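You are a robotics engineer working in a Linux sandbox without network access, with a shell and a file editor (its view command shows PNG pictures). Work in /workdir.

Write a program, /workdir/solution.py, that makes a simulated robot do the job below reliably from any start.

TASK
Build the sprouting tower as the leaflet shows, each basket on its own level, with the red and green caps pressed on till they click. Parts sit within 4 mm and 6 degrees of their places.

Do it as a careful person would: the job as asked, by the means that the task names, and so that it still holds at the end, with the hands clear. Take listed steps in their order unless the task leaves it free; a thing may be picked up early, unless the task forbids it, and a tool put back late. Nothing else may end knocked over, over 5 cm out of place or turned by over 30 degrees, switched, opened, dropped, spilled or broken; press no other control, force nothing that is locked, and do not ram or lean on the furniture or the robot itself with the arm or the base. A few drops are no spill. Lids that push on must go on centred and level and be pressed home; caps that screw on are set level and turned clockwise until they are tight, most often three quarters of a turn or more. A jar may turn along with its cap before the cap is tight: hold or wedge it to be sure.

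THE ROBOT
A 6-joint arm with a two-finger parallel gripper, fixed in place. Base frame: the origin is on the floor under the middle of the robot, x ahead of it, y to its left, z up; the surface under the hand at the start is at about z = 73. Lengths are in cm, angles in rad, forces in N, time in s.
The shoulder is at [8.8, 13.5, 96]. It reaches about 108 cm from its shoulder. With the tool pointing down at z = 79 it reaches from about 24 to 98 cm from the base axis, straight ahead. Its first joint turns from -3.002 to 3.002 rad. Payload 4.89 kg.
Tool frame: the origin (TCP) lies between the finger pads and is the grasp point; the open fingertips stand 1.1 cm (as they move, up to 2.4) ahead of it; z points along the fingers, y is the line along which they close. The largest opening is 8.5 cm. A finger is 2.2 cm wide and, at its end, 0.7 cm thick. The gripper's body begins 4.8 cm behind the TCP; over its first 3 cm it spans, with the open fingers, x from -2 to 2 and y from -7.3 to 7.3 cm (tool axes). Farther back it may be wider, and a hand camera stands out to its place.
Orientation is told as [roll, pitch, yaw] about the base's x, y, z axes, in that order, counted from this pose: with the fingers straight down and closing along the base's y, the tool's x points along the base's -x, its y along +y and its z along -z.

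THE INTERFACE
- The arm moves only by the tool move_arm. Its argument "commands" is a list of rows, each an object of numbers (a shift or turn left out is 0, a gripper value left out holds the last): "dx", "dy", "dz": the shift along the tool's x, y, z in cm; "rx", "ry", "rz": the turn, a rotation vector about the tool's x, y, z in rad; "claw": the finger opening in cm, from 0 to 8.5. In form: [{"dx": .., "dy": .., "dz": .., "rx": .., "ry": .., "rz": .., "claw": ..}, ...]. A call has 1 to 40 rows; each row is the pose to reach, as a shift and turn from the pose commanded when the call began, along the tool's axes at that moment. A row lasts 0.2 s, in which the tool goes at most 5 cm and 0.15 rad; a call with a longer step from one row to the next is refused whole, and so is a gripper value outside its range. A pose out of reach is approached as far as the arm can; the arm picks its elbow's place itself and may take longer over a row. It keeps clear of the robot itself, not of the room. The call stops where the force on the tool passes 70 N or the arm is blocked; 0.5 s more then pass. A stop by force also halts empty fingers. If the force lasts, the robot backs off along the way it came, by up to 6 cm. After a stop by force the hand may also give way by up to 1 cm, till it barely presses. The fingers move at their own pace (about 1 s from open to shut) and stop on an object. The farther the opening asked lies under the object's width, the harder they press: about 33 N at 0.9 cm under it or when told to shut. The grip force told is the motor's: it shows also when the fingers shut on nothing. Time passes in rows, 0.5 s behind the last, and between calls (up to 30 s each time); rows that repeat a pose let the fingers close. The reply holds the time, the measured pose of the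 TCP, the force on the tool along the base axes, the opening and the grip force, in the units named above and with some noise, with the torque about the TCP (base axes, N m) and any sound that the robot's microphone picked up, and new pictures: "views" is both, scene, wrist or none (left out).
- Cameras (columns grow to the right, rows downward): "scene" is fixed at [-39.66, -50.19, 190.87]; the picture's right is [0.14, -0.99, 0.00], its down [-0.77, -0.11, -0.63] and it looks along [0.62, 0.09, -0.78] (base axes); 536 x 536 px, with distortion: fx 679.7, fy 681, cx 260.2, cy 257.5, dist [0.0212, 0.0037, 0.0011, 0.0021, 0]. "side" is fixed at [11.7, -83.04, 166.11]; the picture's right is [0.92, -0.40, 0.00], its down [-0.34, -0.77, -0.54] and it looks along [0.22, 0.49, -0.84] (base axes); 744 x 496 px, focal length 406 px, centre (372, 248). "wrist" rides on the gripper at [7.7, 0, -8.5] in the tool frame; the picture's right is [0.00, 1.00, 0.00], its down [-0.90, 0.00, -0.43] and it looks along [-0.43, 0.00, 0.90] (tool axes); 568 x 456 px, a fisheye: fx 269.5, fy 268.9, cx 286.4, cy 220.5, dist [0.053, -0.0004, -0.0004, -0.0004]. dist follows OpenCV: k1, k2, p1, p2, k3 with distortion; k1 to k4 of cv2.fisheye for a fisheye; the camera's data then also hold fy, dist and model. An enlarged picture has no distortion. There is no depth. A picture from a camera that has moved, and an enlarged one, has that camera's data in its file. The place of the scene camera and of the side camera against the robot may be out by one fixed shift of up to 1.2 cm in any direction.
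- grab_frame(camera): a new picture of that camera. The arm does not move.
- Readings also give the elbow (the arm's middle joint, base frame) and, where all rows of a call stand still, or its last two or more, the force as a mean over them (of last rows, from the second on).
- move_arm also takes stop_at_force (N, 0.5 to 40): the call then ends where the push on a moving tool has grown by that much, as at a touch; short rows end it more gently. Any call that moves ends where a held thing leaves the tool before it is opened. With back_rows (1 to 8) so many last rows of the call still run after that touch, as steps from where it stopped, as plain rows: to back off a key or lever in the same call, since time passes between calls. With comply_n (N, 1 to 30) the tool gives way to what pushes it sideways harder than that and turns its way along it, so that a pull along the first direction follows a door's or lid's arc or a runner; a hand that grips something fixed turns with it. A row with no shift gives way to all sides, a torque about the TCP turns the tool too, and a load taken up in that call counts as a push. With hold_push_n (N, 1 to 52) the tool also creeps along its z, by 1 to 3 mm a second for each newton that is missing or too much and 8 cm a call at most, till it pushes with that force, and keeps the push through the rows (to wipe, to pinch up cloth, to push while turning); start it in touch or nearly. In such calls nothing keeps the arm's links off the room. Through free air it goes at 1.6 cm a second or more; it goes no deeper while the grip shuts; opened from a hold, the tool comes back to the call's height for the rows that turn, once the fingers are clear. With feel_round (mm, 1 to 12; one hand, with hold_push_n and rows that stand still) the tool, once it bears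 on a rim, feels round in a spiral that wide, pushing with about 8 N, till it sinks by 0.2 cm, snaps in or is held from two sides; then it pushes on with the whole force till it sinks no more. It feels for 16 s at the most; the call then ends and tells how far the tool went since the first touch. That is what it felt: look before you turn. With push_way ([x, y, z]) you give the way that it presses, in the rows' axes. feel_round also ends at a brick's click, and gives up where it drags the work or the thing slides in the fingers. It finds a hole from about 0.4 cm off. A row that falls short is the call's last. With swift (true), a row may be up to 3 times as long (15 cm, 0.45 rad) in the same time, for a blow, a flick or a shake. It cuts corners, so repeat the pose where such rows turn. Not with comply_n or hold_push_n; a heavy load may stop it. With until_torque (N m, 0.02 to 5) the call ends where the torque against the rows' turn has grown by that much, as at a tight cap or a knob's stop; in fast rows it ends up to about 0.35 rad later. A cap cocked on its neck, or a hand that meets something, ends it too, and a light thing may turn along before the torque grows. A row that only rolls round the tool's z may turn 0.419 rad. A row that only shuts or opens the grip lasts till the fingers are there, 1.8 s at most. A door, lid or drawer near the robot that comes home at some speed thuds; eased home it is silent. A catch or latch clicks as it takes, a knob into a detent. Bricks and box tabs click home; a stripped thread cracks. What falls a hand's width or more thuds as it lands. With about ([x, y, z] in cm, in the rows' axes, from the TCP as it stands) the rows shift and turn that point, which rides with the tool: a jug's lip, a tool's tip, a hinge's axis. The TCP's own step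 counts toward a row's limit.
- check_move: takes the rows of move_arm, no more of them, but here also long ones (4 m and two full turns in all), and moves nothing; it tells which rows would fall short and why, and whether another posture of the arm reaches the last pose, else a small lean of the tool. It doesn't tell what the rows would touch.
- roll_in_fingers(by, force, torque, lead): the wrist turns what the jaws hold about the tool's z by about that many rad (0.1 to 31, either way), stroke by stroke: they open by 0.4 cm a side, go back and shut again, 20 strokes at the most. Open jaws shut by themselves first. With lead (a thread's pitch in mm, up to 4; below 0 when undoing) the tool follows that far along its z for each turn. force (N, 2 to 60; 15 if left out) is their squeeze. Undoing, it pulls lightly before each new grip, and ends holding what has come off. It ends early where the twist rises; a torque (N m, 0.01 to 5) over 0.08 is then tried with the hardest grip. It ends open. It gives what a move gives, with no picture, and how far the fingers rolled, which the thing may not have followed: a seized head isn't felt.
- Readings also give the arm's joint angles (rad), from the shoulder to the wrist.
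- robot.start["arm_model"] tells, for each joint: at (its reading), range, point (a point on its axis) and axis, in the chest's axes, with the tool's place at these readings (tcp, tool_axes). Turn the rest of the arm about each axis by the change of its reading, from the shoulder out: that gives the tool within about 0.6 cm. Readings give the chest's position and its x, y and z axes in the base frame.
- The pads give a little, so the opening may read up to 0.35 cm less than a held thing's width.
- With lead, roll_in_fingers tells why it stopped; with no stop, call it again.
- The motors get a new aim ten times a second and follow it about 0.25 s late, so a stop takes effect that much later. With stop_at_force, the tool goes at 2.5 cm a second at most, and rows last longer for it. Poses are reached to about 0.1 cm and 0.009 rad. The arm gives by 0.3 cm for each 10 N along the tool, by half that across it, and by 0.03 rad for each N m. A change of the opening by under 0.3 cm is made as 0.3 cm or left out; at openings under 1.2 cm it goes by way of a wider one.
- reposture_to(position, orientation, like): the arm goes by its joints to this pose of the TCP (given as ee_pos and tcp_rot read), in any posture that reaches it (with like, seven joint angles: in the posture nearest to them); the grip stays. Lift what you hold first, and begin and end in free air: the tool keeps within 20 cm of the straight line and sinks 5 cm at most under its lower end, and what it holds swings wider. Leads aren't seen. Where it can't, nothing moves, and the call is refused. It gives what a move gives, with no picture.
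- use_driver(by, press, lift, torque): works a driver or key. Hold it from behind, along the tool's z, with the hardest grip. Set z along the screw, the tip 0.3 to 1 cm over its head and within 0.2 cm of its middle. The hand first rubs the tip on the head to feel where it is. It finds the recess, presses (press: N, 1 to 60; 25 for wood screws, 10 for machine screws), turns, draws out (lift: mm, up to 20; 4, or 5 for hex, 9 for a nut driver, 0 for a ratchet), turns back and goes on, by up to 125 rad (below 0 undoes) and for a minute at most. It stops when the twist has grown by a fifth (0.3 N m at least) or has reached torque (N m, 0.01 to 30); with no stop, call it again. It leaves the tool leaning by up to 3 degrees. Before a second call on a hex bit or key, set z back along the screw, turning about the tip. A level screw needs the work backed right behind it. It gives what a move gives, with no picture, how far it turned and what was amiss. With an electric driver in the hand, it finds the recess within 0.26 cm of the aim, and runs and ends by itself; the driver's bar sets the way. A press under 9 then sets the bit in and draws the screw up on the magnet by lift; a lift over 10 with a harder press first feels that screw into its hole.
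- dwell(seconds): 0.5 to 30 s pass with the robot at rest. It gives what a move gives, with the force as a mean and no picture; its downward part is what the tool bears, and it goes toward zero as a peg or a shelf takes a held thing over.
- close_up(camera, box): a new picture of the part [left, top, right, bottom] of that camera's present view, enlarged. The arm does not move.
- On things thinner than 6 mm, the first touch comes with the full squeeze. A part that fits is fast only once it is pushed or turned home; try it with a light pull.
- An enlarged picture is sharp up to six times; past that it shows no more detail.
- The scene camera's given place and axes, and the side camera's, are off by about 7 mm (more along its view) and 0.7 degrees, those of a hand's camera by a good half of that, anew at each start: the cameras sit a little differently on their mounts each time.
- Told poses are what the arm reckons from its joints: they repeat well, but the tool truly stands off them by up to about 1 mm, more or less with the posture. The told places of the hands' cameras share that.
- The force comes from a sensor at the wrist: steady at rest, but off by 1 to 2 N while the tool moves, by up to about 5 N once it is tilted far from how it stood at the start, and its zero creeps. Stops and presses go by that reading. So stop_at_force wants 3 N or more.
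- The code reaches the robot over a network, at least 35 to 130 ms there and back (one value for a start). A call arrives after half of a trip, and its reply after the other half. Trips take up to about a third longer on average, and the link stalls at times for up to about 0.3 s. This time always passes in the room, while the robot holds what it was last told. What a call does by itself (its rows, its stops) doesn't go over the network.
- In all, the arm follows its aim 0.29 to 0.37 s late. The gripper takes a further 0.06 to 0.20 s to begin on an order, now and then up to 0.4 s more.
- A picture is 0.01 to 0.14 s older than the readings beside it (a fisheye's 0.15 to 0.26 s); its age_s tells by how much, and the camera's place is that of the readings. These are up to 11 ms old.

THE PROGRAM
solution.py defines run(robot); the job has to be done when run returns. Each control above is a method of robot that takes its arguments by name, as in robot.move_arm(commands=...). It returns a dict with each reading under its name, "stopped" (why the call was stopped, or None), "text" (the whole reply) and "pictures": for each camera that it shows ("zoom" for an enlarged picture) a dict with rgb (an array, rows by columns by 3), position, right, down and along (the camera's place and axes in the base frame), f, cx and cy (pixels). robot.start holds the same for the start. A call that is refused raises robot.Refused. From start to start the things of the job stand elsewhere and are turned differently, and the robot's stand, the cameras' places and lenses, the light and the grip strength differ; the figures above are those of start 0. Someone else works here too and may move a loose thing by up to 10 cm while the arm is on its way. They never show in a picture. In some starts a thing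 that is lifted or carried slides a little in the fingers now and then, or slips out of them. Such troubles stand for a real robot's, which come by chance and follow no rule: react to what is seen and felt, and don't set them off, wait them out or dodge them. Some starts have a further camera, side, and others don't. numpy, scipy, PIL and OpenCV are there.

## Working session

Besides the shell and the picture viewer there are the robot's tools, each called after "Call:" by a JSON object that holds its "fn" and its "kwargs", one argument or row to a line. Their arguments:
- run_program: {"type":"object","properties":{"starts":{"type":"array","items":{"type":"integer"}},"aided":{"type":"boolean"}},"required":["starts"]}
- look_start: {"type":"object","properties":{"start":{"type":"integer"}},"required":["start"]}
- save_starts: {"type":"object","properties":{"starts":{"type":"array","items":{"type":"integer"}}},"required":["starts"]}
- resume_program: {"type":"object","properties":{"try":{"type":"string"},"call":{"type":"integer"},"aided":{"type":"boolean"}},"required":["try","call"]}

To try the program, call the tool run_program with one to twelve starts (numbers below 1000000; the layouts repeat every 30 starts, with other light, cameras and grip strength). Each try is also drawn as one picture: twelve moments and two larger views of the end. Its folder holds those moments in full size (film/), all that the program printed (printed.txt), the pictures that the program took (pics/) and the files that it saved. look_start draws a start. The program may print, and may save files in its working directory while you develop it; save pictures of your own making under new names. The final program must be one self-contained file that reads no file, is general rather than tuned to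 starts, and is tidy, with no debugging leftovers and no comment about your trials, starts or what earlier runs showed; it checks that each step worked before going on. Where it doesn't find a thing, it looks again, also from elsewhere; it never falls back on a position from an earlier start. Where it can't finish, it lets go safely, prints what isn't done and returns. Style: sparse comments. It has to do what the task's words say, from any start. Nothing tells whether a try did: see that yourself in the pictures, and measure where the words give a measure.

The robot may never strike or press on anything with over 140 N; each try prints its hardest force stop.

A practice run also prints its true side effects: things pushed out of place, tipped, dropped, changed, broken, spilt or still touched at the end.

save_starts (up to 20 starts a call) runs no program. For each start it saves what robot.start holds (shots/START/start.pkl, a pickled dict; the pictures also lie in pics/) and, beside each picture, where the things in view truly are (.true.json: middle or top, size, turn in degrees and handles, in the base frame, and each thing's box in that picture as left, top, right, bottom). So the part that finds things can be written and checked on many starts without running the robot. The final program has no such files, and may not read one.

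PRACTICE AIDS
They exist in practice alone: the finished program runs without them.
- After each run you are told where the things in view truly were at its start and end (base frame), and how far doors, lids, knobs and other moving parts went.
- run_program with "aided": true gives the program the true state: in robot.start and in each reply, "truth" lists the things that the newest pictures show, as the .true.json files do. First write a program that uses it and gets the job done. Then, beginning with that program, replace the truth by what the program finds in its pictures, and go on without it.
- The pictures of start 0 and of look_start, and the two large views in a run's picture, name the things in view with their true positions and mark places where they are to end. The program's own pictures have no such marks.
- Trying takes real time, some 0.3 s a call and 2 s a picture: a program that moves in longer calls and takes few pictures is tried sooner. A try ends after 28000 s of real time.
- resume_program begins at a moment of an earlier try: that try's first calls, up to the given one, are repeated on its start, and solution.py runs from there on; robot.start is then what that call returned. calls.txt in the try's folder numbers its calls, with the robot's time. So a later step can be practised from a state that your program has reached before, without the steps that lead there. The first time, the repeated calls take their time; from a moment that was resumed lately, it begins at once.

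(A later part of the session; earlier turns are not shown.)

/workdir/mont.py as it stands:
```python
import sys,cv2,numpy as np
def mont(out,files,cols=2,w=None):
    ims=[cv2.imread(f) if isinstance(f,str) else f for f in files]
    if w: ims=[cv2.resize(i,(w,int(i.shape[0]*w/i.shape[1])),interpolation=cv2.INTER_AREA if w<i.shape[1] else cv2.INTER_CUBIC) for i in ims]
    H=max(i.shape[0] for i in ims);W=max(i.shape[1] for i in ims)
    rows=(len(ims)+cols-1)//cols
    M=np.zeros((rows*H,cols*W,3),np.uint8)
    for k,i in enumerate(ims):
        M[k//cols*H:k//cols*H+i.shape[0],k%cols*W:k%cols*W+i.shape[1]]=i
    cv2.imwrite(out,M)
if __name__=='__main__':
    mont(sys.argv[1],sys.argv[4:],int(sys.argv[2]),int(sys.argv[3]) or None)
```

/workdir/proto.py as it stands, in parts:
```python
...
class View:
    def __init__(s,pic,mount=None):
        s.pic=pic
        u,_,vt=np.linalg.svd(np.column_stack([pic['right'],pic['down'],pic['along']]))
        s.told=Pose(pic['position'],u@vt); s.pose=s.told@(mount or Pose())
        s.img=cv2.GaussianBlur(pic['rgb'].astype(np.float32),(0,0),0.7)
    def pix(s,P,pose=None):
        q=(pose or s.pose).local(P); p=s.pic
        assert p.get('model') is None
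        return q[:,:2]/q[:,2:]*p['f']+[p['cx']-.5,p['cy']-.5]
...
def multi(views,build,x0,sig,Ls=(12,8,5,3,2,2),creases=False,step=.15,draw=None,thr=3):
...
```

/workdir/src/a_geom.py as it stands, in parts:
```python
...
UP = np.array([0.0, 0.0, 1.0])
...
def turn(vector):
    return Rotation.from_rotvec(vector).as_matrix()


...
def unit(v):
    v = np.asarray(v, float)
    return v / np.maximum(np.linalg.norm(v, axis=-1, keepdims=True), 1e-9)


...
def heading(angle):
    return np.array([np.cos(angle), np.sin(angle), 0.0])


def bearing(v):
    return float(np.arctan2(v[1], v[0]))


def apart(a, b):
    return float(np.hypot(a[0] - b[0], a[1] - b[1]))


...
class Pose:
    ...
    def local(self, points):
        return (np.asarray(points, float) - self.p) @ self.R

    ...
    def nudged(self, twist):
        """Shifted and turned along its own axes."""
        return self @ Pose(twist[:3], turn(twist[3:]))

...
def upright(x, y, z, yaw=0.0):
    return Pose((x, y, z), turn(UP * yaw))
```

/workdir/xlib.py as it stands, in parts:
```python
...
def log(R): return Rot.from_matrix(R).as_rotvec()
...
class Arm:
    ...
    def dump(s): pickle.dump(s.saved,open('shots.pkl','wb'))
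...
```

View /workdir/tmp/a.png

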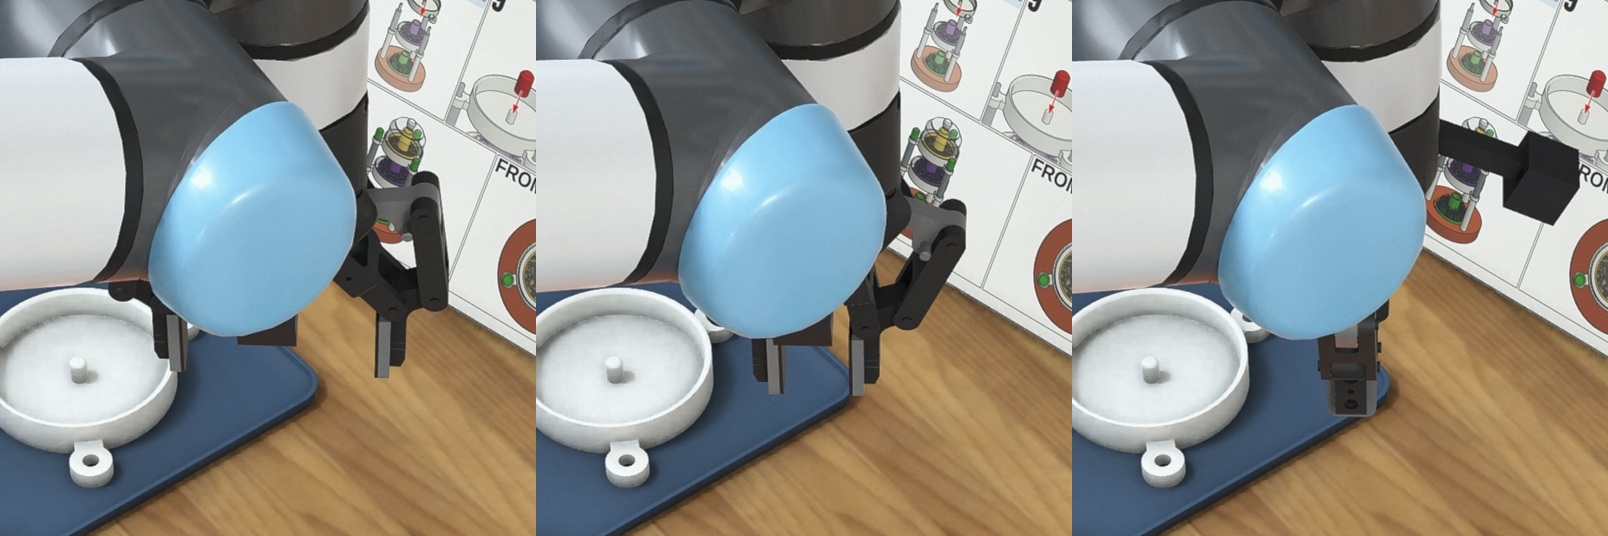

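```bash
cd /workdir; cat > m3.py <<'E'
from proto import *
import proto
S=pickle.load(open('runs/003_start0/shots.pkl','rb'))+pickle.load(open('runs/004_start0/shots.pkl','rb'))
V=lambda n:[View(z) for s in S[::-1] if s['name']==n for z in s['zoom']]
def tri(a): return [(a*np.cos(k*2*np.pi/3),a*np.sin(k*2*np.pi/3)) for k in range(3)]
def build(d):
    sh=[(0,0,[(0,0),(8.4,0),(d['R0'],d['h0']),(d['R'],d['h']),(d['rw'],d['h']),(d['rw2'],d['h2']),(d['rw2'],d['hw']),(0,d['hw'])]),(0,0,[(0,d['hw']),(d['rb'],d['hw']),(d['rb'],d['hb']-.25),(d['rb']-.25,d['hb']),(0,d['hb'])])]
    sh+=[(x,y,[(0,d['h']),(d['rp'],d['h']),(d['rp'],d['hp']-d['c']),(d['rp']-d['c2'],d['hp']),(0,d['hp'])]) for x,y in tri(d['a'])]
    return sh,upright(d['x'],d['y'],73+d['z'],d['yaw']),Pose().nudged(np.array([d['m%d'%i] for i in range(6)]))
x=dict(x=46.48,y=-30.95,z=0.06,yaw=1.807,R0=8.8,h0=.3,R=8.8,h=3.1,rw=5.45,rw2=5.25,h2=2.9,hw=1.6,rb=.9,hb=3.4,a=7.1,rp=.4,hp=4.7,c=.13,c2=.12,m0=-.3,m1=.16,m2=-.1,m3=.00,m4=.0,m5=.004)
x=multi(V('base'),build,x,dict(z=.1,hp=.001,a=.001,c=.03,c2=.03,hw=.3,h2=.05,rw2=.05,rb=.1,hb=.2),Ls=(5,4,4,3,3,3,2,2),step=.1)
M=build(x)[2]; pickle.dump(np.array([x['m%d'%i] for i in range(6)]),open('tmp/M0.pkl','wb'))
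proto.PV=.06
def dish(d):
    sh=[(0,0,[(0,0),(5.2,0),(d['R0'],d['h0']),(d['R'],d['h']),(d['r1'],d['h']),(d['r'],d['h2']),(d['r'],d['f']),(0,d['f'])]),(0,0,[(0,d['f']),(d['rs'],d['f']),(d['rs'],d['hs']-d['c']),(d['rs']-d['c2'],d['hs']),(0,d['hs'])])]
    sh+=[(x,y,[(d['rh'],d['e0']),(d['re'],d['e0']),(d['re'],d['e1']),(d['rh'],d['e1']),(d['rh'],d['e0'])]) for x,y in tri(d['a'])]
    return sh,upright(d['x'],d['y'],73.5+d['z'],d['yaw']),M
x=dict(x=69.82,y=.13,z=0.1,yaw=-.757,R0=5.6,h0=.15,R=5.6,h=2.2,r1=5.35,h2=2.05,r=5.2,f=.4,rs=.49,hs=1.8,c=.13,c2=.12,rh=.47,re=1.2,e0=.0,e1=1.,a=7.1)
y=multi(V('dish'),dish,x,{k:.001 for k in x if k not in('x','y','yaw')},Ls=(10,8,6,4),step=.1)
y=multi(V('dish'),dish,y,dict(h=.001,a=.001,f=.1),Ls=(4,4,3,3,3,2,2,2),step=.1,creases=True)
# concave edges: floor heights
def ring(views,pose,r,zs,name):
    out=[]
    for z in zs:
        tot=[]
        for v in views:
            cam=v.told@M;eye=pose.local(cam.p);pc=np.arctan2(eye[1],eye[0])+(np.pi if r>3 else 0)
            ph=pc+np.linspace(-.7,.7,30);P=np.c_[r*np.cos(ph),r*np.sin(ph),0*ph+z]
            a,b=[v.pix(pose(P+[0,0,e]),cam).astype(np.float32) for e in(-.02,.02)]
            f=lambda u:cv2.remap(v.img,u[None,:,0],u[None,:,1],cv2.INTER_LINEAR)[0]
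            tot.append(np.linalg.norm((f(a)-f(b)).mean(0)))
        out.append(tot)
    print(name,[round(zs[k],2) for k in np.argmax(out,0)])
ring(V('dish'),dish(y)[1],y['r'],np.arange(0,1.2,.02),'dish floor')
ring(V('dish'),dish(y)[1],y['rs'],np.arange(0,1.2,.02),'dish floor s')
bp=upright(46.48,-30.945,73.06)
ring(V('base'),bp,5.25,np.arange(.5,2.4,.02),'base floor');ring(V('base'),bp,.9,np.arange(.5,2.4,.02),'base floor s')
z=[s for s in S if s['name']=='dish'][-1]['zoom'][0]['rgb'];z2=[s for s in S if s['name']=='dish'][0]['zoom'][0]['rgb']
from mont import mont
mont('tmp/a.png',[z[200:440,20:300,::-1],z2[20:260,160:440,::-1]],2,700)
E
python3 m3.py
```

```text
rms 0.24607328581448207 inl 0.9452054794520548
x=46.4761(.008)  y=-30.9406(.008)  z=0.0338(0.020)  yaw=1.8059(.001)  R0=8.7972(.004)  h0=0.4887(0.013)  R=8.7613(.004)  h=3.1255(0.010)  rw=5.4226(.009)  rw2=5.2499(.005)  h2=2.8953(0.016)  hw=1.5999(0.300)  rb=0.8936(.002)  hb=3.3787(0.010)  a=7.0998(.001)  rp=0.4012(.001)  hp=4.7001(.001)  c=0.1106(0.010)  c2=0.0919(0.011)  m0=-0.2251(0.025)  m1=0.1921(0.021)  m2=-0.0663(0.020)  m3=0.0015(.001)  m4=-0.0026(.001)  m5=0.0051(.001)
   off [-0.02 -0.   -0.02  0.   -0.01 -0.02  0.   -0.   -0.01 -0.   -0.   -0.   -0.   -0.01 -0.01  0.01 -0.03  0.    0.   -0.01  0.01 -0.    0.01  0.    0.03  0.02  0.01 -0.02  0.03  0.01 -0.   -0.02  0.04
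  0.01  0.02 -0.01]
rms 0.4330210369114189 inl 0.8511092150170648
x=69.8237(0.027)  y=0.0764(0.027)  z=0.1000(.001)  yaw=-0.7566(.000)  R0=5.6011(.001)  h0=0.1494(.001)  R=5.5990(.001)  h=2.1996(.001)  r1=5.3497(.001)  h2=2.0500(.001)  r=5.2007(.001)  f=0.4000(.001)  rs=0.4896(.001)  hs=1.7999(.001)  c=0.1301(.001)  c2=0.1200(.001)  rh=0.4693(.001)  re=1.1972(.001)  e0=0.0010(.001)  e1=1.0000(.001)  a=7.1002(.001)
   off [-0.01 -0.01  0.03  0.    0.01 -0.04  0.01 -0.01  0.04 -0.01 -0.01  0.07  0.01  0.03  0.05]
rms 0.27413292615831886 inl 0.8866223908918406
x=69.8231(0.027)  y=0.0791(0.027)  z=0.1259(0.027)  yaw=-0.7566(.000)  R0=5.5997(.004)  h0=0.0502(.008)  R=5.5850(.002)  h=2.1996(.001)  r1=5.3522(.003)  h2=2.0604(.004)  r=5.2185(.002)  f=0.4000(0.100)  rs=0.4918(.003)  hs=1.8081(.009)  c=0.1439(0.012)  c2=0.1350(.006)  rh=0.4701(.002)  re=1.1895(.001)  e0=0.0371(.006)  e1=0.9995(.003)  a=7.1002(.001)
   off [-0.01 -0.01  0.04 -0.    0.   -0.03  0.01 -0.01  0.04 -0.01 -0.    0.06  0.01  0.03  0.05]
dish floor [np.float64(0.34), np.float64(0.42), np.float64(0.38), np.float64(0.3), np.float64(0.34)]
dish floor s [np.float64(0.36), np.float64(0.44), np.float64(0.38), np.float64(1.14), np.float64(0.26)]
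base floor [np.float64(1.42), np.float64(1.4), np.float64(0.5), np.float64(1.4), np.float64(1.26), np.float64(1.36), np.float64(1.34), np.float64(1.4), np.float64(2.34), np.float64(1.22), np.float64(1.32), np.float64(1.4)]
base floor s [np.float64(1.4), np.float64(1.4), np.float64(0.5), np.float64(1.4), np.float64(0.5), np.float64(1.36), np.float64(1.36), np.float64(1.44), np.float64(2.22), np.float64(2.38), np.float64(1.38), np.float64(1.44)]
```

View /workdir/tmp/a.png

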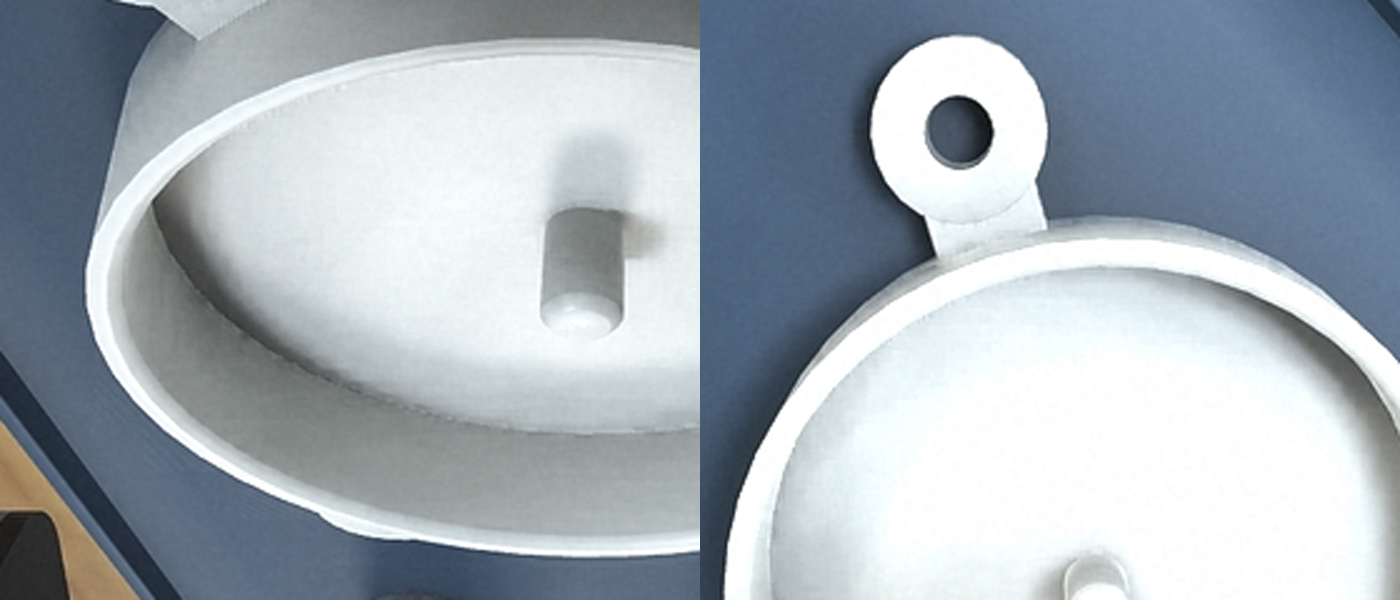

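```bash
cd /workdir; cat > src/b_parts.py <<'E'
# ---------------------------------------------------------------- the kit

TABLE = 73.0
TRAY_FLOOR = TABLE + 0.5
TRAY_RIM = TABLE + 0.9
POST_CIRCLE = 7.1
CORNERS = [POST_CIRCLE * heading(k * 2 * np.pi / 3) for k in range(3)]
BASE_TOP, BASE_WELL, PIN_TOP, BOSS_TOP = 3.1, 1.4, 4.7, 3.4
DISH_FLOOR, DISH_WALL, EAR_TOP, SIPHON_TOP = 0.35, 5.41, 1.0, 1.8
PEG = 2.4


class Kind:
    """A part as turned profiles (x, y, [(radius, height), ...]) over its foot.

    width is what the fingers close on, nip the height of their tips, folds its symmetry
    (0 if round), and veils are profiles that hide edges but have none themselves.
    """

    def __init__(self, name, colour, lathes, width=0.0, nip=0.0, folds=0, veils=()):
        self.name, self.colour, self.width, self.nip, self.folds = name, colour, width, nip, folds
        self.lathes = [(x, y, np.array(profile, float)) for x, y, profile in lathes]
        self.faces = np.array([(x, y, *a, *b) for x, y, profile in [*lathes, *veils]
                               for a, b in zip(profile, profile[1:])], float)
        self.height = self.faces[:, 5].max()
        self.radius = self.lathes[0][2][:, 0].max()
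        self.slender = self.radius < 1.5
        rings = [(x, y, z0 + (z1 - z0) * s, r0 + (r1 - r0) * s) for x, y, r0, z0, r1, z1 in self.faces
                 for s in np.linspace(0, 1, int(abs(z1 - z0)) + 2) if z1 > z0]
        self.rings = np.unique(np.round(rings, 3), axis=0)
        self.skin = np.array([(x, y, z) + r * heading(a) for x, y, z, r in self.rings
                              for a in np.linspace(0, 2 * np.pi, int(6 + 3 * r), endpoint=False)])


def peg(x, y, foot, top):
    return x, y, [(0, foot), (0.4, foot), (0.4, top - 0.12), (0.29, top), (0, top)]


def post_kind(name, colour, length):
    top = length + PEG
    profile = [(0, 0), (0.9, 0), (0.9, length), (0.4, length), (0.4, top - 0.13), (0.28, top), (0, top)]
    return Kind(name, colour, [(0, 0, profile)], width=1.8, nip=length - 3.2)


def cap_kind(colour, r):
    profile = [(0, 0), (r, 0), (r, 2.1), (r - 0.31, 2.4), (0, 2.4)]
    return Kind(colour + " cap", colour, [(0, 0, profile)], width=2 * r, nip=0.9)


def basket_kind(colour, growth):
    bowl = [(1.16, 0), (4.15, 0), (4.41, 0.2), (4.41, 1.78), (4.14, 1.78), (4.14, 0.5), (1.5, 0.5),
            (1.5, 5.6), (1.16, 5.6), (1.16, 0)]
    sprouts = [(4.1, 0.5), (4.1, growth), (1.5, growth)]
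    return Kind(colour + " basket", colour, [(0, 0, bowl)], width=3.0, nip=4.0, veils=[(0, 0, sprouts)])


BASE = Kind("base", "clay", [
    (0, 0, [(0, 0), (8.4, 0), (8.8, 0.47), (8.77, BASE_TOP), (5.43, BASE_TOP), (5.25, 2.88),
            (5.25, BASE_WELL), (0.9, BASE_WELL), (0.9, 3.15), (0.65, BOSS_TOP), (0, BOSS_TOP)]),
    *[peg(x, y, BASE_TOP, PIN_TOP) for x, y, _ in CORNERS]], folds=3)
DISH = Kind("dish", "white", [
    (0, 0, [(0, 0), (5.55, 0), (5.6, 0.05), (5.59, 2.2), (5.36, 2.2), (5.22, 2.06), (5.22, DISH_FLOOR),
            (0.49, DISH_FLOOR), (0.49, 1.66), (0.36, SIPHON_TOP), (0, SIPHON_TOP)]),
    *[(x, y, [(0.47, 0.02), (1.19, 0.02), (1.19, EAR_TOP), (0.47, EAR_TOP), (0.47, 0.02)])
      for x, y, _ in CORNERS]], width=0.38, nip=0.75, folds=3,
    veils=[(0.82 * x, 0.82 * y, [(0, -0.01), (0.75, -0.01), (0.75, 1.01), (0, 1.01)]) for x, y, _ in CORNERS])
DOME = Kind("dome", "clear", [
    (0, 0, [(0, 0), (5.11, 0), (5.11, 4.9), (3.98, 6.36), (0.93, 6.45), (1.2, 7.96), (0.86, 8.4), (0, 8.4)])],
    width=2.4, nip=6.85)
LONG_POST = post_kind("long post", "white", 8.8)
SHORT_POST = post_kind("short post", "grey", 6.6)
RED_CAP = cap_kind("red", 0.9)
GREEN_CAP = cap_kind("green", 1.0)
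GREEN_BASKET = basket_kind("green", 3.7)
PURPLE_BASKET = basket_kind("purple", 2.7)
YELLOW_BASKET = basket_kind("yellow", 1.1)
KIT = {BASE: 1, DISH: 2, GREEN_BASKET: 1, PURPLE_BASKET: 1, YELLOW_BASKET: 1, DOME: 1,
       LONG_POST: 3, SHORT_POST: 3, RED_CAP: 2, GREEN_CAP: 3}


class Part:
    def __init__(self, kind, pose):
        self.kind, self.pose = kind, pose

    @property
    def middle(self):
        return self.pose(UP * self.kind.height / 2)

    @property
    def skin(self):
        return self.pose(self.kind.skin)

    def columns(self):
        """Upright cylinders (x, y, top, radius) that cover the part."""
        rings = self.kind.rings
        centres = self.pose(rings[:, :3])
        centres[:, 2] += rings[:, 3] * np.sin(self.pose.lean)
        return np.column_stack([centres, rings[:, 3]])


# ---------------------------------------------------------------- the hand

def fingertip(opening):
    """How far the fingertips stand ahead of the TCP."""
    return float(np.sqrt(5.75 ** 2 - (opening / 2 - 0.57) ** 2) - 3.3)


def finger_boxes(opening):
    """Boxes (low corner, high corner) round the fingers and their links, in the tool frame."""
    tip, y = fingertip(opening), opening / 2
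    side = [(1.1, y, y + 0.75, tip - 3.75, tip),
            (0.8, y + 0.75, y + 1.45, tip - 3.75, tip - 0.9),
            (1.4, y + 0.1, y + 3.1, tip - 5.8, tip - 3.5),
            (2.0, max(y - 2.6, 0), y + 1.4, -7.0, tip - 4.1),
            (1.5, y, 6.3 + y / 4, -9.5, tip - 5.8)]
    boxes = [((-x, lo, back), (x, hi, front)) for x, y0, y1, back, front in side
             for lo, hi in ((y0, y1), (-y1, -y0))]
    return np.array(boxes + [((-3.3, -3.9, -14.0), (3.3, 3.9, -6.2))])


def hand_balls(opening):
    """Balls (x, y, z, radius) that outline the hand with its camera, in the tool frame."""
    balls = []
    for low, high in finger_boxes(opening)[:-1]:
        step = 0.6 if high[2] > 0 else 1.4
        across = [np.linspace(low[i], high[i], int((high[i] - low[i]) / step) + 2) for i in (0, 1)]
        balls += [(x, y, high[2], 0.0) for x in across[0] for y in across[1]]
        balls += [(x, y, z, 0.0) for x in (low[0], high[0]) for y in (low[1], high[1])
                  for z in np.arange(low[2], high[2], 0.9)]
    balls += [(x, y, -7.6, 1.5) for x in (-2, 2) for y in (-2.5, 0, 2.5)]
    balls += [(0, 0, z, 4.3) for z in (-11, -14, -17, -20)]
    balls += [(8.3, 0, -9.6, 2.3), (6.3, 0, -11.2, 1.6), (4.5, 0, -12.3, 1.6)]
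    return np.array(balls)


E
cat > src/c_vision.py <<'E'
# ---------------------------------------------------------------- vision

# Limits of log(red / green) and log(blue / green), and the least brightness.
COLOURS = {
    "white": (-0.20, 0.25, -0.30, 0.20, 70),
    "grey": (-0.22, 0.18, -0.18, 0.20, 35),
    "clear": (-0.28, 0.25, -0.40, 0.24, 50),
    "clay": (0.36, 0.95, -0.70, -0.08, 35),
    "red": (0.80, 4.00, -0.45, 0.50, 35),
    "green": (-2.00, -0.20, -3.00, -0.35, 20),
    "purple": (0.25, 2.00, 0.40, 3.00, 20),
    "yellow": (-0.05, 0.42, -4.00, -1.00, 40),
    "blue": (-0.75, -0.10, 0.10, 0.65, 12),
    "wood": (0.10, 0.48, -1.10, -0.27, 25),
}
BINS = 8
STRIDE = 4


class View:
    """A picture of the hand camera, with the hand's pose and opening at that time."""

    def __init__(self, picture, mount, hand, opening):
        u, _, vt = np.linalg.svd(np.column_stack([picture[k] for k in ("right", "down", "along")]))
        self.told = Pose(picture["position"], u @ vt)
        self.pose = self.told @ mount
        self.hand, self.opening = hand, opening
        self.focal = np.array([picture["f"], picture.get("fy", picture["f"])])
        self.centre = np.array([picture["cx"], picture["cy"]]) - 0.5
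        self.fisheye = np.asarray(picture["dist"]) if picture.get("model") == "fisheye" else None
        self.image = cv2.GaussianBlur(picture["rgb"].astype(np.float32), (0, 0), 0.7)
        self.size = np.array(self.image.shape[1::-1])
        self.maps = {}

    def bend(self, angle):
        return 1 + sum(k * angle ** (2 * i + 2) for i, k in enumerate(self.fisheye))

    def pixels(self, points):
        q = self.pose.local(points)
        if self.fisheye is None:
            flat = q[..., :2] / np.maximum(q[..., 2:], 0.01)
        else:
            r = np.hypot(q[..., :1], q[..., 1:2]) + 1e-9
            angle = np.minimum(np.arctan2(r, q[..., 2:]), 1.5)
            flat = q[..., :2] * (angle * self.bend(angle) / r)
        return flat * self.focal + self.centre

    def rays(self, pixels):
        flat = (pixels - self.centre) / self.focal
        if self.fisheye is None:
            return unit(np.concatenate([flat, np.ones_like(flat[..., :1])], -1)) @ self.pose.R.T
        angle = bent = np.linalg.norm(flat, axis=-1, keepdims=True)
        for _ in range(6):
            angle = bent / self.bend(angle)
        return np.concatenate([unit(flat) * np.sin(angle), np.cos(angle)], -1) @ self.pose.R.T

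    def scale(self, point):
        """Pixels for each cm at that point."""
        return self.focal[0] / np.linalg.norm(point - self.pose.p)

    def read(self, layer, pixels, *front):
        u, v = np.moveaxis(np.clip(np.rint(pixels), 0, self.size - 1).astype(int), -1, 0)
        return layer[(*front, v, u)]

    def sees(self, points, pixels):
        """Which points lie in the picture and not behind the hand."""
        if "free" not in self.maps:
            grid = np.stack(np.meshgrid(*[np.arange(0, n, STRIDE) + STRIDE / 2 - 0.5 for n in self.size]), -1)
            rays = self.rays(grid)
            free = hand_depth(self.hand.local(self.pose.p), rays @ self.hand.R, self.opening)
            free[rays @ self.pose.axis < np.cos(1.02)] = 0
            free = cv2.erode(free.astype(np.float32), np.ones((3, 3)))
            free = np.kron(free, np.ones((STRIDE, STRIDE)))[:self.size[1], :self.size[0]]
            free[:4] = free[-4:] = free[:, :4] = free[:, -4:] = 0
            self.maps["free"] = free
        return np.linalg.norm(points - self.pose.p, axis=-1) < self.read(self.maps["free"], pixels)

    def colour(self, name):
        """How well each pixel has that colour, from 0 to 1."""
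        if name not in self.maps:
            r, g, b = np.moveaxis(np.log(self.image + 6), -1, 0)
            r0, r1, b0, b1, least = COLOURS[name]
            inside = np.minimum.reduce([r - g - r0, r1 - r + g, b - g - b0, b1 - b + g])
            self.maps[name] = np.clip(0.5 + inside / 0.08, 0, 1) * (self.image.max(-1) > least)
        return self.maps[name]

    def edges(self, slack):
        """For each direction, how clear an edge across it lies within so many pixels."""
        if 0 not in self.maps:
            gx, gy = (cv2.Sobel(self.image, -1, *d, scale=1 / 8) for d in ((1, 0), (0, 1)))
            xx, xy, yy = (cv2.GaussianBlur((a * b).sum(-1), (0, 0), 0.8) for a, b in ((gx, gx), (gx, gy), (gy, gy)))
            angles = np.arange(BINS, dtype=np.float32) * np.float32(np.pi / BINS)
            power = [np.sqrt(np.abs(c * c * xx + 2 * c * s * xy + s * s * yy))
                     for c, s in zip(np.cos(angles), np.sin(angles))]
            self.maps[0] = np.array([np.clip((power[k] - 1.4 * power[k - BINS // 2] - 0.7) / 5, 0, 1)
                                     for k in range(BINS)])
        if slack not in self.maps:
            disc = cv2.getStructuringElement(cv2.MORPH_ELLIPSE, (2 * slack + 1,) * 2)
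            self.maps[slack] = np.array([cv2.blur(cv2.dilate(m, disc), (slack | 1,) * 2) for m in self.maps[0]])
        return self.maps[slack]

    def nearest_edge(self, pixels, normals, span):
        """The offset along each normal to the likeliest edge, and that edge's contrast."""
        steps = np.arange(-span - 1, span + 1.01, 0.5)
        line = pixels[:, None] + steps[:, None] * normals[:, None]
        side = normals[:, None, ::-1] * (1.2, -1.2)
        profile = sum(cv2.remap(self.image, (line + k * side).astype(np.float32), None, cv2.INTER_LINEAR,
                                borderMode=cv2.BORDER_REPLICATE) for k in (-1, 0, 1)) / 3
        slope = np.linalg.norm(profile[:, 2:] - profile[:, :-2], axis=-1)
        before, here, after, steps = slope[:, :-2], slope[:, 1:-1], slope[:, 2:], steps[2:-2]
        merit = (here > before) * (here >= after) * np.sqrt(here) * np.exp(-(steps / span) ** 2)
        best = np.arange(len(merit)), merit.argmax(1)
        curve = np.minimum(before[best] - 2 * here[best] + after[best], -1e-6)
        offset = steps[best[1]] + np.clip(0.25 * (before[best] - after[best]) / curve, -0.5, 0.5)
        return offset, here[best] * (merit[best] > 0)


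def hand_depth(eye, rays, opening):
    """How far rays from the eye run before they meet the hand, all in the tool frame."""
    depth = np.full(rays.shape[:-1], 1e3)
    for low, high in finger_boxes(opening):
        a, b = (low - eye) / (rays + 1e-9), (high - eye) / (rays + 1e-9)
        enter, leave = np.minimum(a, b).max(-1), np.maximum(a, b).min(-1)
        depth = np.where((enter < leave) & (enter > 0), np.minimum(depth, enter), depth)
    return depth


def hides(part, points, eye):
    """Which points the part hides from the eye."""
    x, y, r0, z0, r1, z1 = part.kind.faces.T
    start = part.pose.local(points)
    dx, dy, dz = (part.pose.local(eye) - start).T[..., None]
    ox, oy, oz = start[:, :1] - x, start[:, 1:2] - y, start[:, 2:] - z0
    rise = z1 - z0
    flat = np.abs(rise) < 1e-6
    slope = (r1 - r0) / np.where(flat, 1, rise)
    with np.errstate(all="ignore"):
        t = -oz / dz
        r = np.hypot(ox + t * dx, oy + t * dy)
        hit = flat & (t > 0) & (t < 1) & ((r - r0) * (r - r1) < 0)
        r = r0 + slope * oz
        a, b = dx * dx + dy * dy - (slope * dz) ** 2, ox * dx + oy * dy - r * slope * dz
        root = np.sqrt(b * b - a * (ox * ox + oy * oy - r * r))
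        for t in ((-b - root) / a, (-b + root) / a):
            z = oz + t * dz
            hit |= ~flat & (t > 0) & (t < 1) & (z * (z - rise) < 0)
    return hit.any(1)


def lathe_edges(profile, eye, step):
    """Rows (point, tangent, outward, is outline) on the edges of a turned profile seen from the eye."""
    run = np.diff(profile, axis=0)
    normal = unit(run[:, ::-1] * (1, -1))
    far, towards = max(np.hypot(*eye[:2]), 1e-6), bearing(eye)
    rows = []

    def add(r, z, angle, out, along, outline):
        c, s, one = np.cos(angle), np.sin(angle), np.ones_like(angle)
        tangent = (-s, c, 0 * c) if along is None else (along[0] * c, along[0] * s, along[1] * one)
        rows.append(np.column_stack([r * c, r * s, z * one, *tangent, out[0] * c, out[0] * s, out[1] * one,
                                     outline * one]))

    for j, (r, z) in enumerate(profile[:-1]):
        if j and run[j - 1] @ normal[j] > 0:
            angle = np.linspace(0, 2 * np.pi, int(np.clip(2 * np.pi * r / step, 20, 90)), endpoint=False)
            a, b = ((far * np.cos(angle - towards) - r) * n[0] + (eye[2] - z) * n[1] > 0 for n in normal[j - 1:j + 1])
            keep = (a != b) | (a & b & (normal[j - 1] @ normal[j] < 0.2))
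            add(r, z, angle[keep], unit(normal[j - 1] + normal[j]), None, (a != b)[keep])
        count = min(int(np.hypot(*run[j]) / step), 30)
        if normal[j, 0] > 0.3 and count:
            cosine = (r + run[j, 0] / run[j, 1] * (eye[2] - z)) / far
            s = (np.arange(count) + 0.5) / count
            for sign in (-1, 1) if abs(cosine) < 1 else ():
                add(r + s * run[j, 0], z + s * run[j, 1], np.full(count, towards + sign * np.arccos(cosine)),
                    normal[j], unit(run[j]), 1)
    return np.vstack(rows)


def visible_edges(part, view, others=(), spacing=4.0):
    """Points on the part's unhidden edges, their outward normals in the picture, and which are outline."""
    eye, step = part.pose.local(view.pose.p), spacing / view.scale(part.middle)
    rows = np.vstack([lathe_edges(profile, eye - (x, y, 0), step) + np.r_[x, y, np.zeros(8)]
                      for x, y, profile in part.kind.lathes])
    points, tangent, outward = part.pose(rows[:, :3]), rows[:, 3:6] @ part.pose.R.T, rows[:, 6:9] @ part.pose.R.T
    keep = ~hides(part, points + 0.02 * outward, view.pose.p)
    for other in others:
        if other is not part and keep.any() and apart(other.middle, part.middle) < 25:
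            keep[keep] = ~hides(other, (points + 0.02 * outward + 0.06 * unit(view.pose.p - points))[keep], view.pose.p)
    pixels = view.pixels(points)
    normals = unit(view.pixels(points + 0.01 * tangent) - pixels)[:, ::-1] * (1, -1)
    normals *= np.sign(((view.pixels(points + 0.01 * outward) - pixels) * normals).sum(1, keepdims=True) + 1e-12)
    return points[keep], normals[keep], rows[keep, 9] > 0


def agreement(kind, view, points, normals, slack):
    """Sums of edge and colour agreement over the last axis of points, and how many of them are seen."""
    pixels = view.pixels(points)
    seen = view.sees(points, pixels)
    bins = np.rint(np.arctan2(normals[..., 1], normals[..., 0]) * BINS / np.pi).astype(int) % BINS
    colour = view.read(view.colour(kind.colour), pixels - (1.8 + 0.6 * slack) * normals)
    edge = view.read(view.edges(slack), pixels, bins)
    return (edge * (0.35 + 0.65 * colour) * seen).sum(-1), seen.sum(-1)


def support(part, views, others=()):
    """The share of the part's outline that the views bear out, from 0 to 1."""
    good, count = 0.0, 6.0
    for view in views:
        points, normals, outline = visible_edges(part, view, others)
        a, b = agreement(part.kind, view, points[outline], normals[outline], 1)
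        good, count = good + a, count + b
    return good / count


def moved(part, twist, axes):
    """The part shifted, and turned about its middle, along the given axes."""
    R, middle = turn(axes @ twist[3:6]), part.middle
    return Part(part.kind, Pose(middle + axes @ twist[:3] + R @ (part.pose.p - middle), R @ part.pose.R))


def rummage(part, views, spread, axes=np.eye(3), others=()):
    """The best of many poses within the spread (three shifts, three turns) about the part's."""
    rng = np.random.default_rng(0)
    spread = np.array(spread, float)
    lever = np.r_[1, 1, 1, np.full(3, max(part.kind.radius, part.kind.height / 2))]
    while (spread * lever).max() > 0.12:
        twists = rng.uniform(-1, 1, (1500, 6)) * spread
        twists[0] = 0
        turns = Rotation.from_rotvec(twists[:, 3:] @ axes.T).as_matrix()
        good, count = 0.0, 10.0
        for view in views:
            points, normals, outline = visible_edges(part, view, others, spacing=7.0)
            trial = (points[outline] - part.middle) @ turns.transpose(0, 2, 1)
            trial += (part.middle + twists[:, :3] @ axes.T)[:, None]
            slack = int(np.clip(0.1 * (spread * lever).max() * view.scale(part.middle), 1, 9))
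            a, b = agreement(part.kind, view, trial, normals[outline], slack)
            good, count = good + a, count + b
        part = moved(part, twists[np.argmax(good / count)], axes)
        spread *= 0.4
    return part


def fit(part, views, give, axes=np.eye(3), others=(), mount=None):
    """The part drawn onto the edges in the views; give is how freely it may shift and turn.

    With a mount, that and the views' poses are fitted as well.
    """
    free_mount = np.repeat([0.5, 0.01], 3) if mount else np.full(6, 1e-6)
    stiffness = 1 / np.r_[np.maximum(give, 1e-6), free_mount, 0.3] ** 2
    total = np.zeros(13)
    for span in (6, 4, 3, 2, 2):
        rows, misses, weights = [], [], []
        for view in views:
            points, normals, outline = visible_edges(part, view, others)
            pixels = view.pixels(points)
            seen = view.sees(points, pixels)
            if not seen.any():
                continue
            points, normals, outline, pixels = points[seen], normals[seen], outline[seen], pixels[seen]
            offset, contrast = view.nearest_edge(pixels, normals, span)
            pull = np.column_stack([((view.pixels(points + d) - pixels) * normals).sum(1) * 100 for d in np.eye(3) / 100])
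            rows.append(np.column_stack([pull @ axes, np.cross(points - part.middle, pull) @ axes, -pull @ view.pose.R,
                                         -np.cross(points - view.pose.p, pull) @ view.pose.R, outline]))
            misses.append(offset - total[12] * outline)
            weights.append(np.clip((contrast - 2.5) / 12, 0, 1) * np.where(outline, 1, 0.4))
        if not rows:
            break
        rows, misses, weights = np.vstack(rows), np.concatenate(misses), np.concatenate(weights)
        step = np.zeros(13)
        for _ in range(4):
            weighted = rows.T * (weights / (1 + ((misses - rows @ step) * 3 / span) ** 2))
            step = np.linalg.solve(weighted @ rows + np.diag(stiffness), weighted @ misses - stiffness * total)
        total += step
        part = moved(part, step, axes)
        if mount:
            nudged = mount.nudged(step[6:12])
            mount.p, mount.R = nudged.p, nudged.R
            for view in views:
                view.pose = view.told @ mount
    return part


E
cat > col.py <<'E'
exec(''.join(open('/workdir/src/'+f).read() for f in('a_geom.py','b_parts.py','c_vision.py')))
import pickle
from mont import mont
np.set_printoptions(precision=3,suppress=True,linewidth=200)
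S=pickle.load(open('runs/003_start0/shots.pkl','rb'))
M=Pose().nudged(pickle.load(open('tmp/M0.pkl','rb')))
ims=[]
for s,w in [(S[0],8.5),(S[-4],4.),(S[-3],2.)]:
    v=View(s['pic'],M,Pose(s['p'],s['R']),w); v.sees(np.zeros((1,3)),np.zeros((1,2)))
    im=(255*(s['pic']['rgb'][...,::-1]/255.)**.55).astype(np.uint8).copy()
    m=(v.maps['free']<500).astype(np.uint8); cv2.drawContours(im,cv2.findContours(m,cv2.RETR_LIST,1)[0],-1,(0,0,255),1)
    for lo,hi in finger_boxes(w)[:2]:
        for c in itertools.product(*zip(lo,hi)):
            cv2.circle(im,tuple(int(round(x)) for x in v.pixels(v.hand(np.array(c)))),2,(0,255,0),-1)
    ims.append(im[200:])
mont('tmp/a.png',ims,2,900)
import time
for s in S[:7]:
    out=[]
    for pic in (s['pic'],s['zoom'][0]):
        v=View(pic,M,Pose(s['p'],s['R']),8.5);t=time.time()
        p=rummage(Part(BASE,upright(47,-30.5,73,1.5)),[v],[1,1,0,0,0,1]);t1=time.time()
        p=fit(p,[v],[.3,.3,.2,0,0,.1]);out+=[p.pose.p,round(p.pose.yaw,3),round(support(p,[v]),2),round(t1-t,2),round(time.time()-t1,2)]
    print(*out)
E
python3 col.py
```

```text
[ 46.427 -30.944  73.106] 1.805 0.71 0.3 0.02 [ 46.475 -30.965  73.052] 1.805 0.68 0.34 0.02
[ 46.463 -30.932  72.987] 1.806 0.71 0.27 0.02 [ 46.486 -30.915  72.99 ] 1.806 0.71 0.31 0.02
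[ 46.513 -30.985  73.03 ] 1.806 0.67 0.25 0.02 [ 46.5   -30.968  73.008] 1.807 0.69 0.29 0.01
[ 46.407 -30.977  73.029] 1.805 0.65 0.21 0.01 [ 46.443 -30.97   73.042] 1.696 0.65 0.28 0.01
[ 46.474 -30.928  73.065] 1.806 0.7 0.26 0.02 [ 46.478 -30.959  73.049] 1.806 0.64 0.35 0.02
[ 46.495 -30.923  73.047] 1.696 0.64 0.24 0.01 [ 46.475 -30.938  73.01 ] 1.691 0.58 0.27 0.02
[ 46.438 -30.902  73.048] 1.805 0.72 0.26 0.02 [ 46.477 -30.917  73.039] 1.805 0.67 0.32 0.02
```

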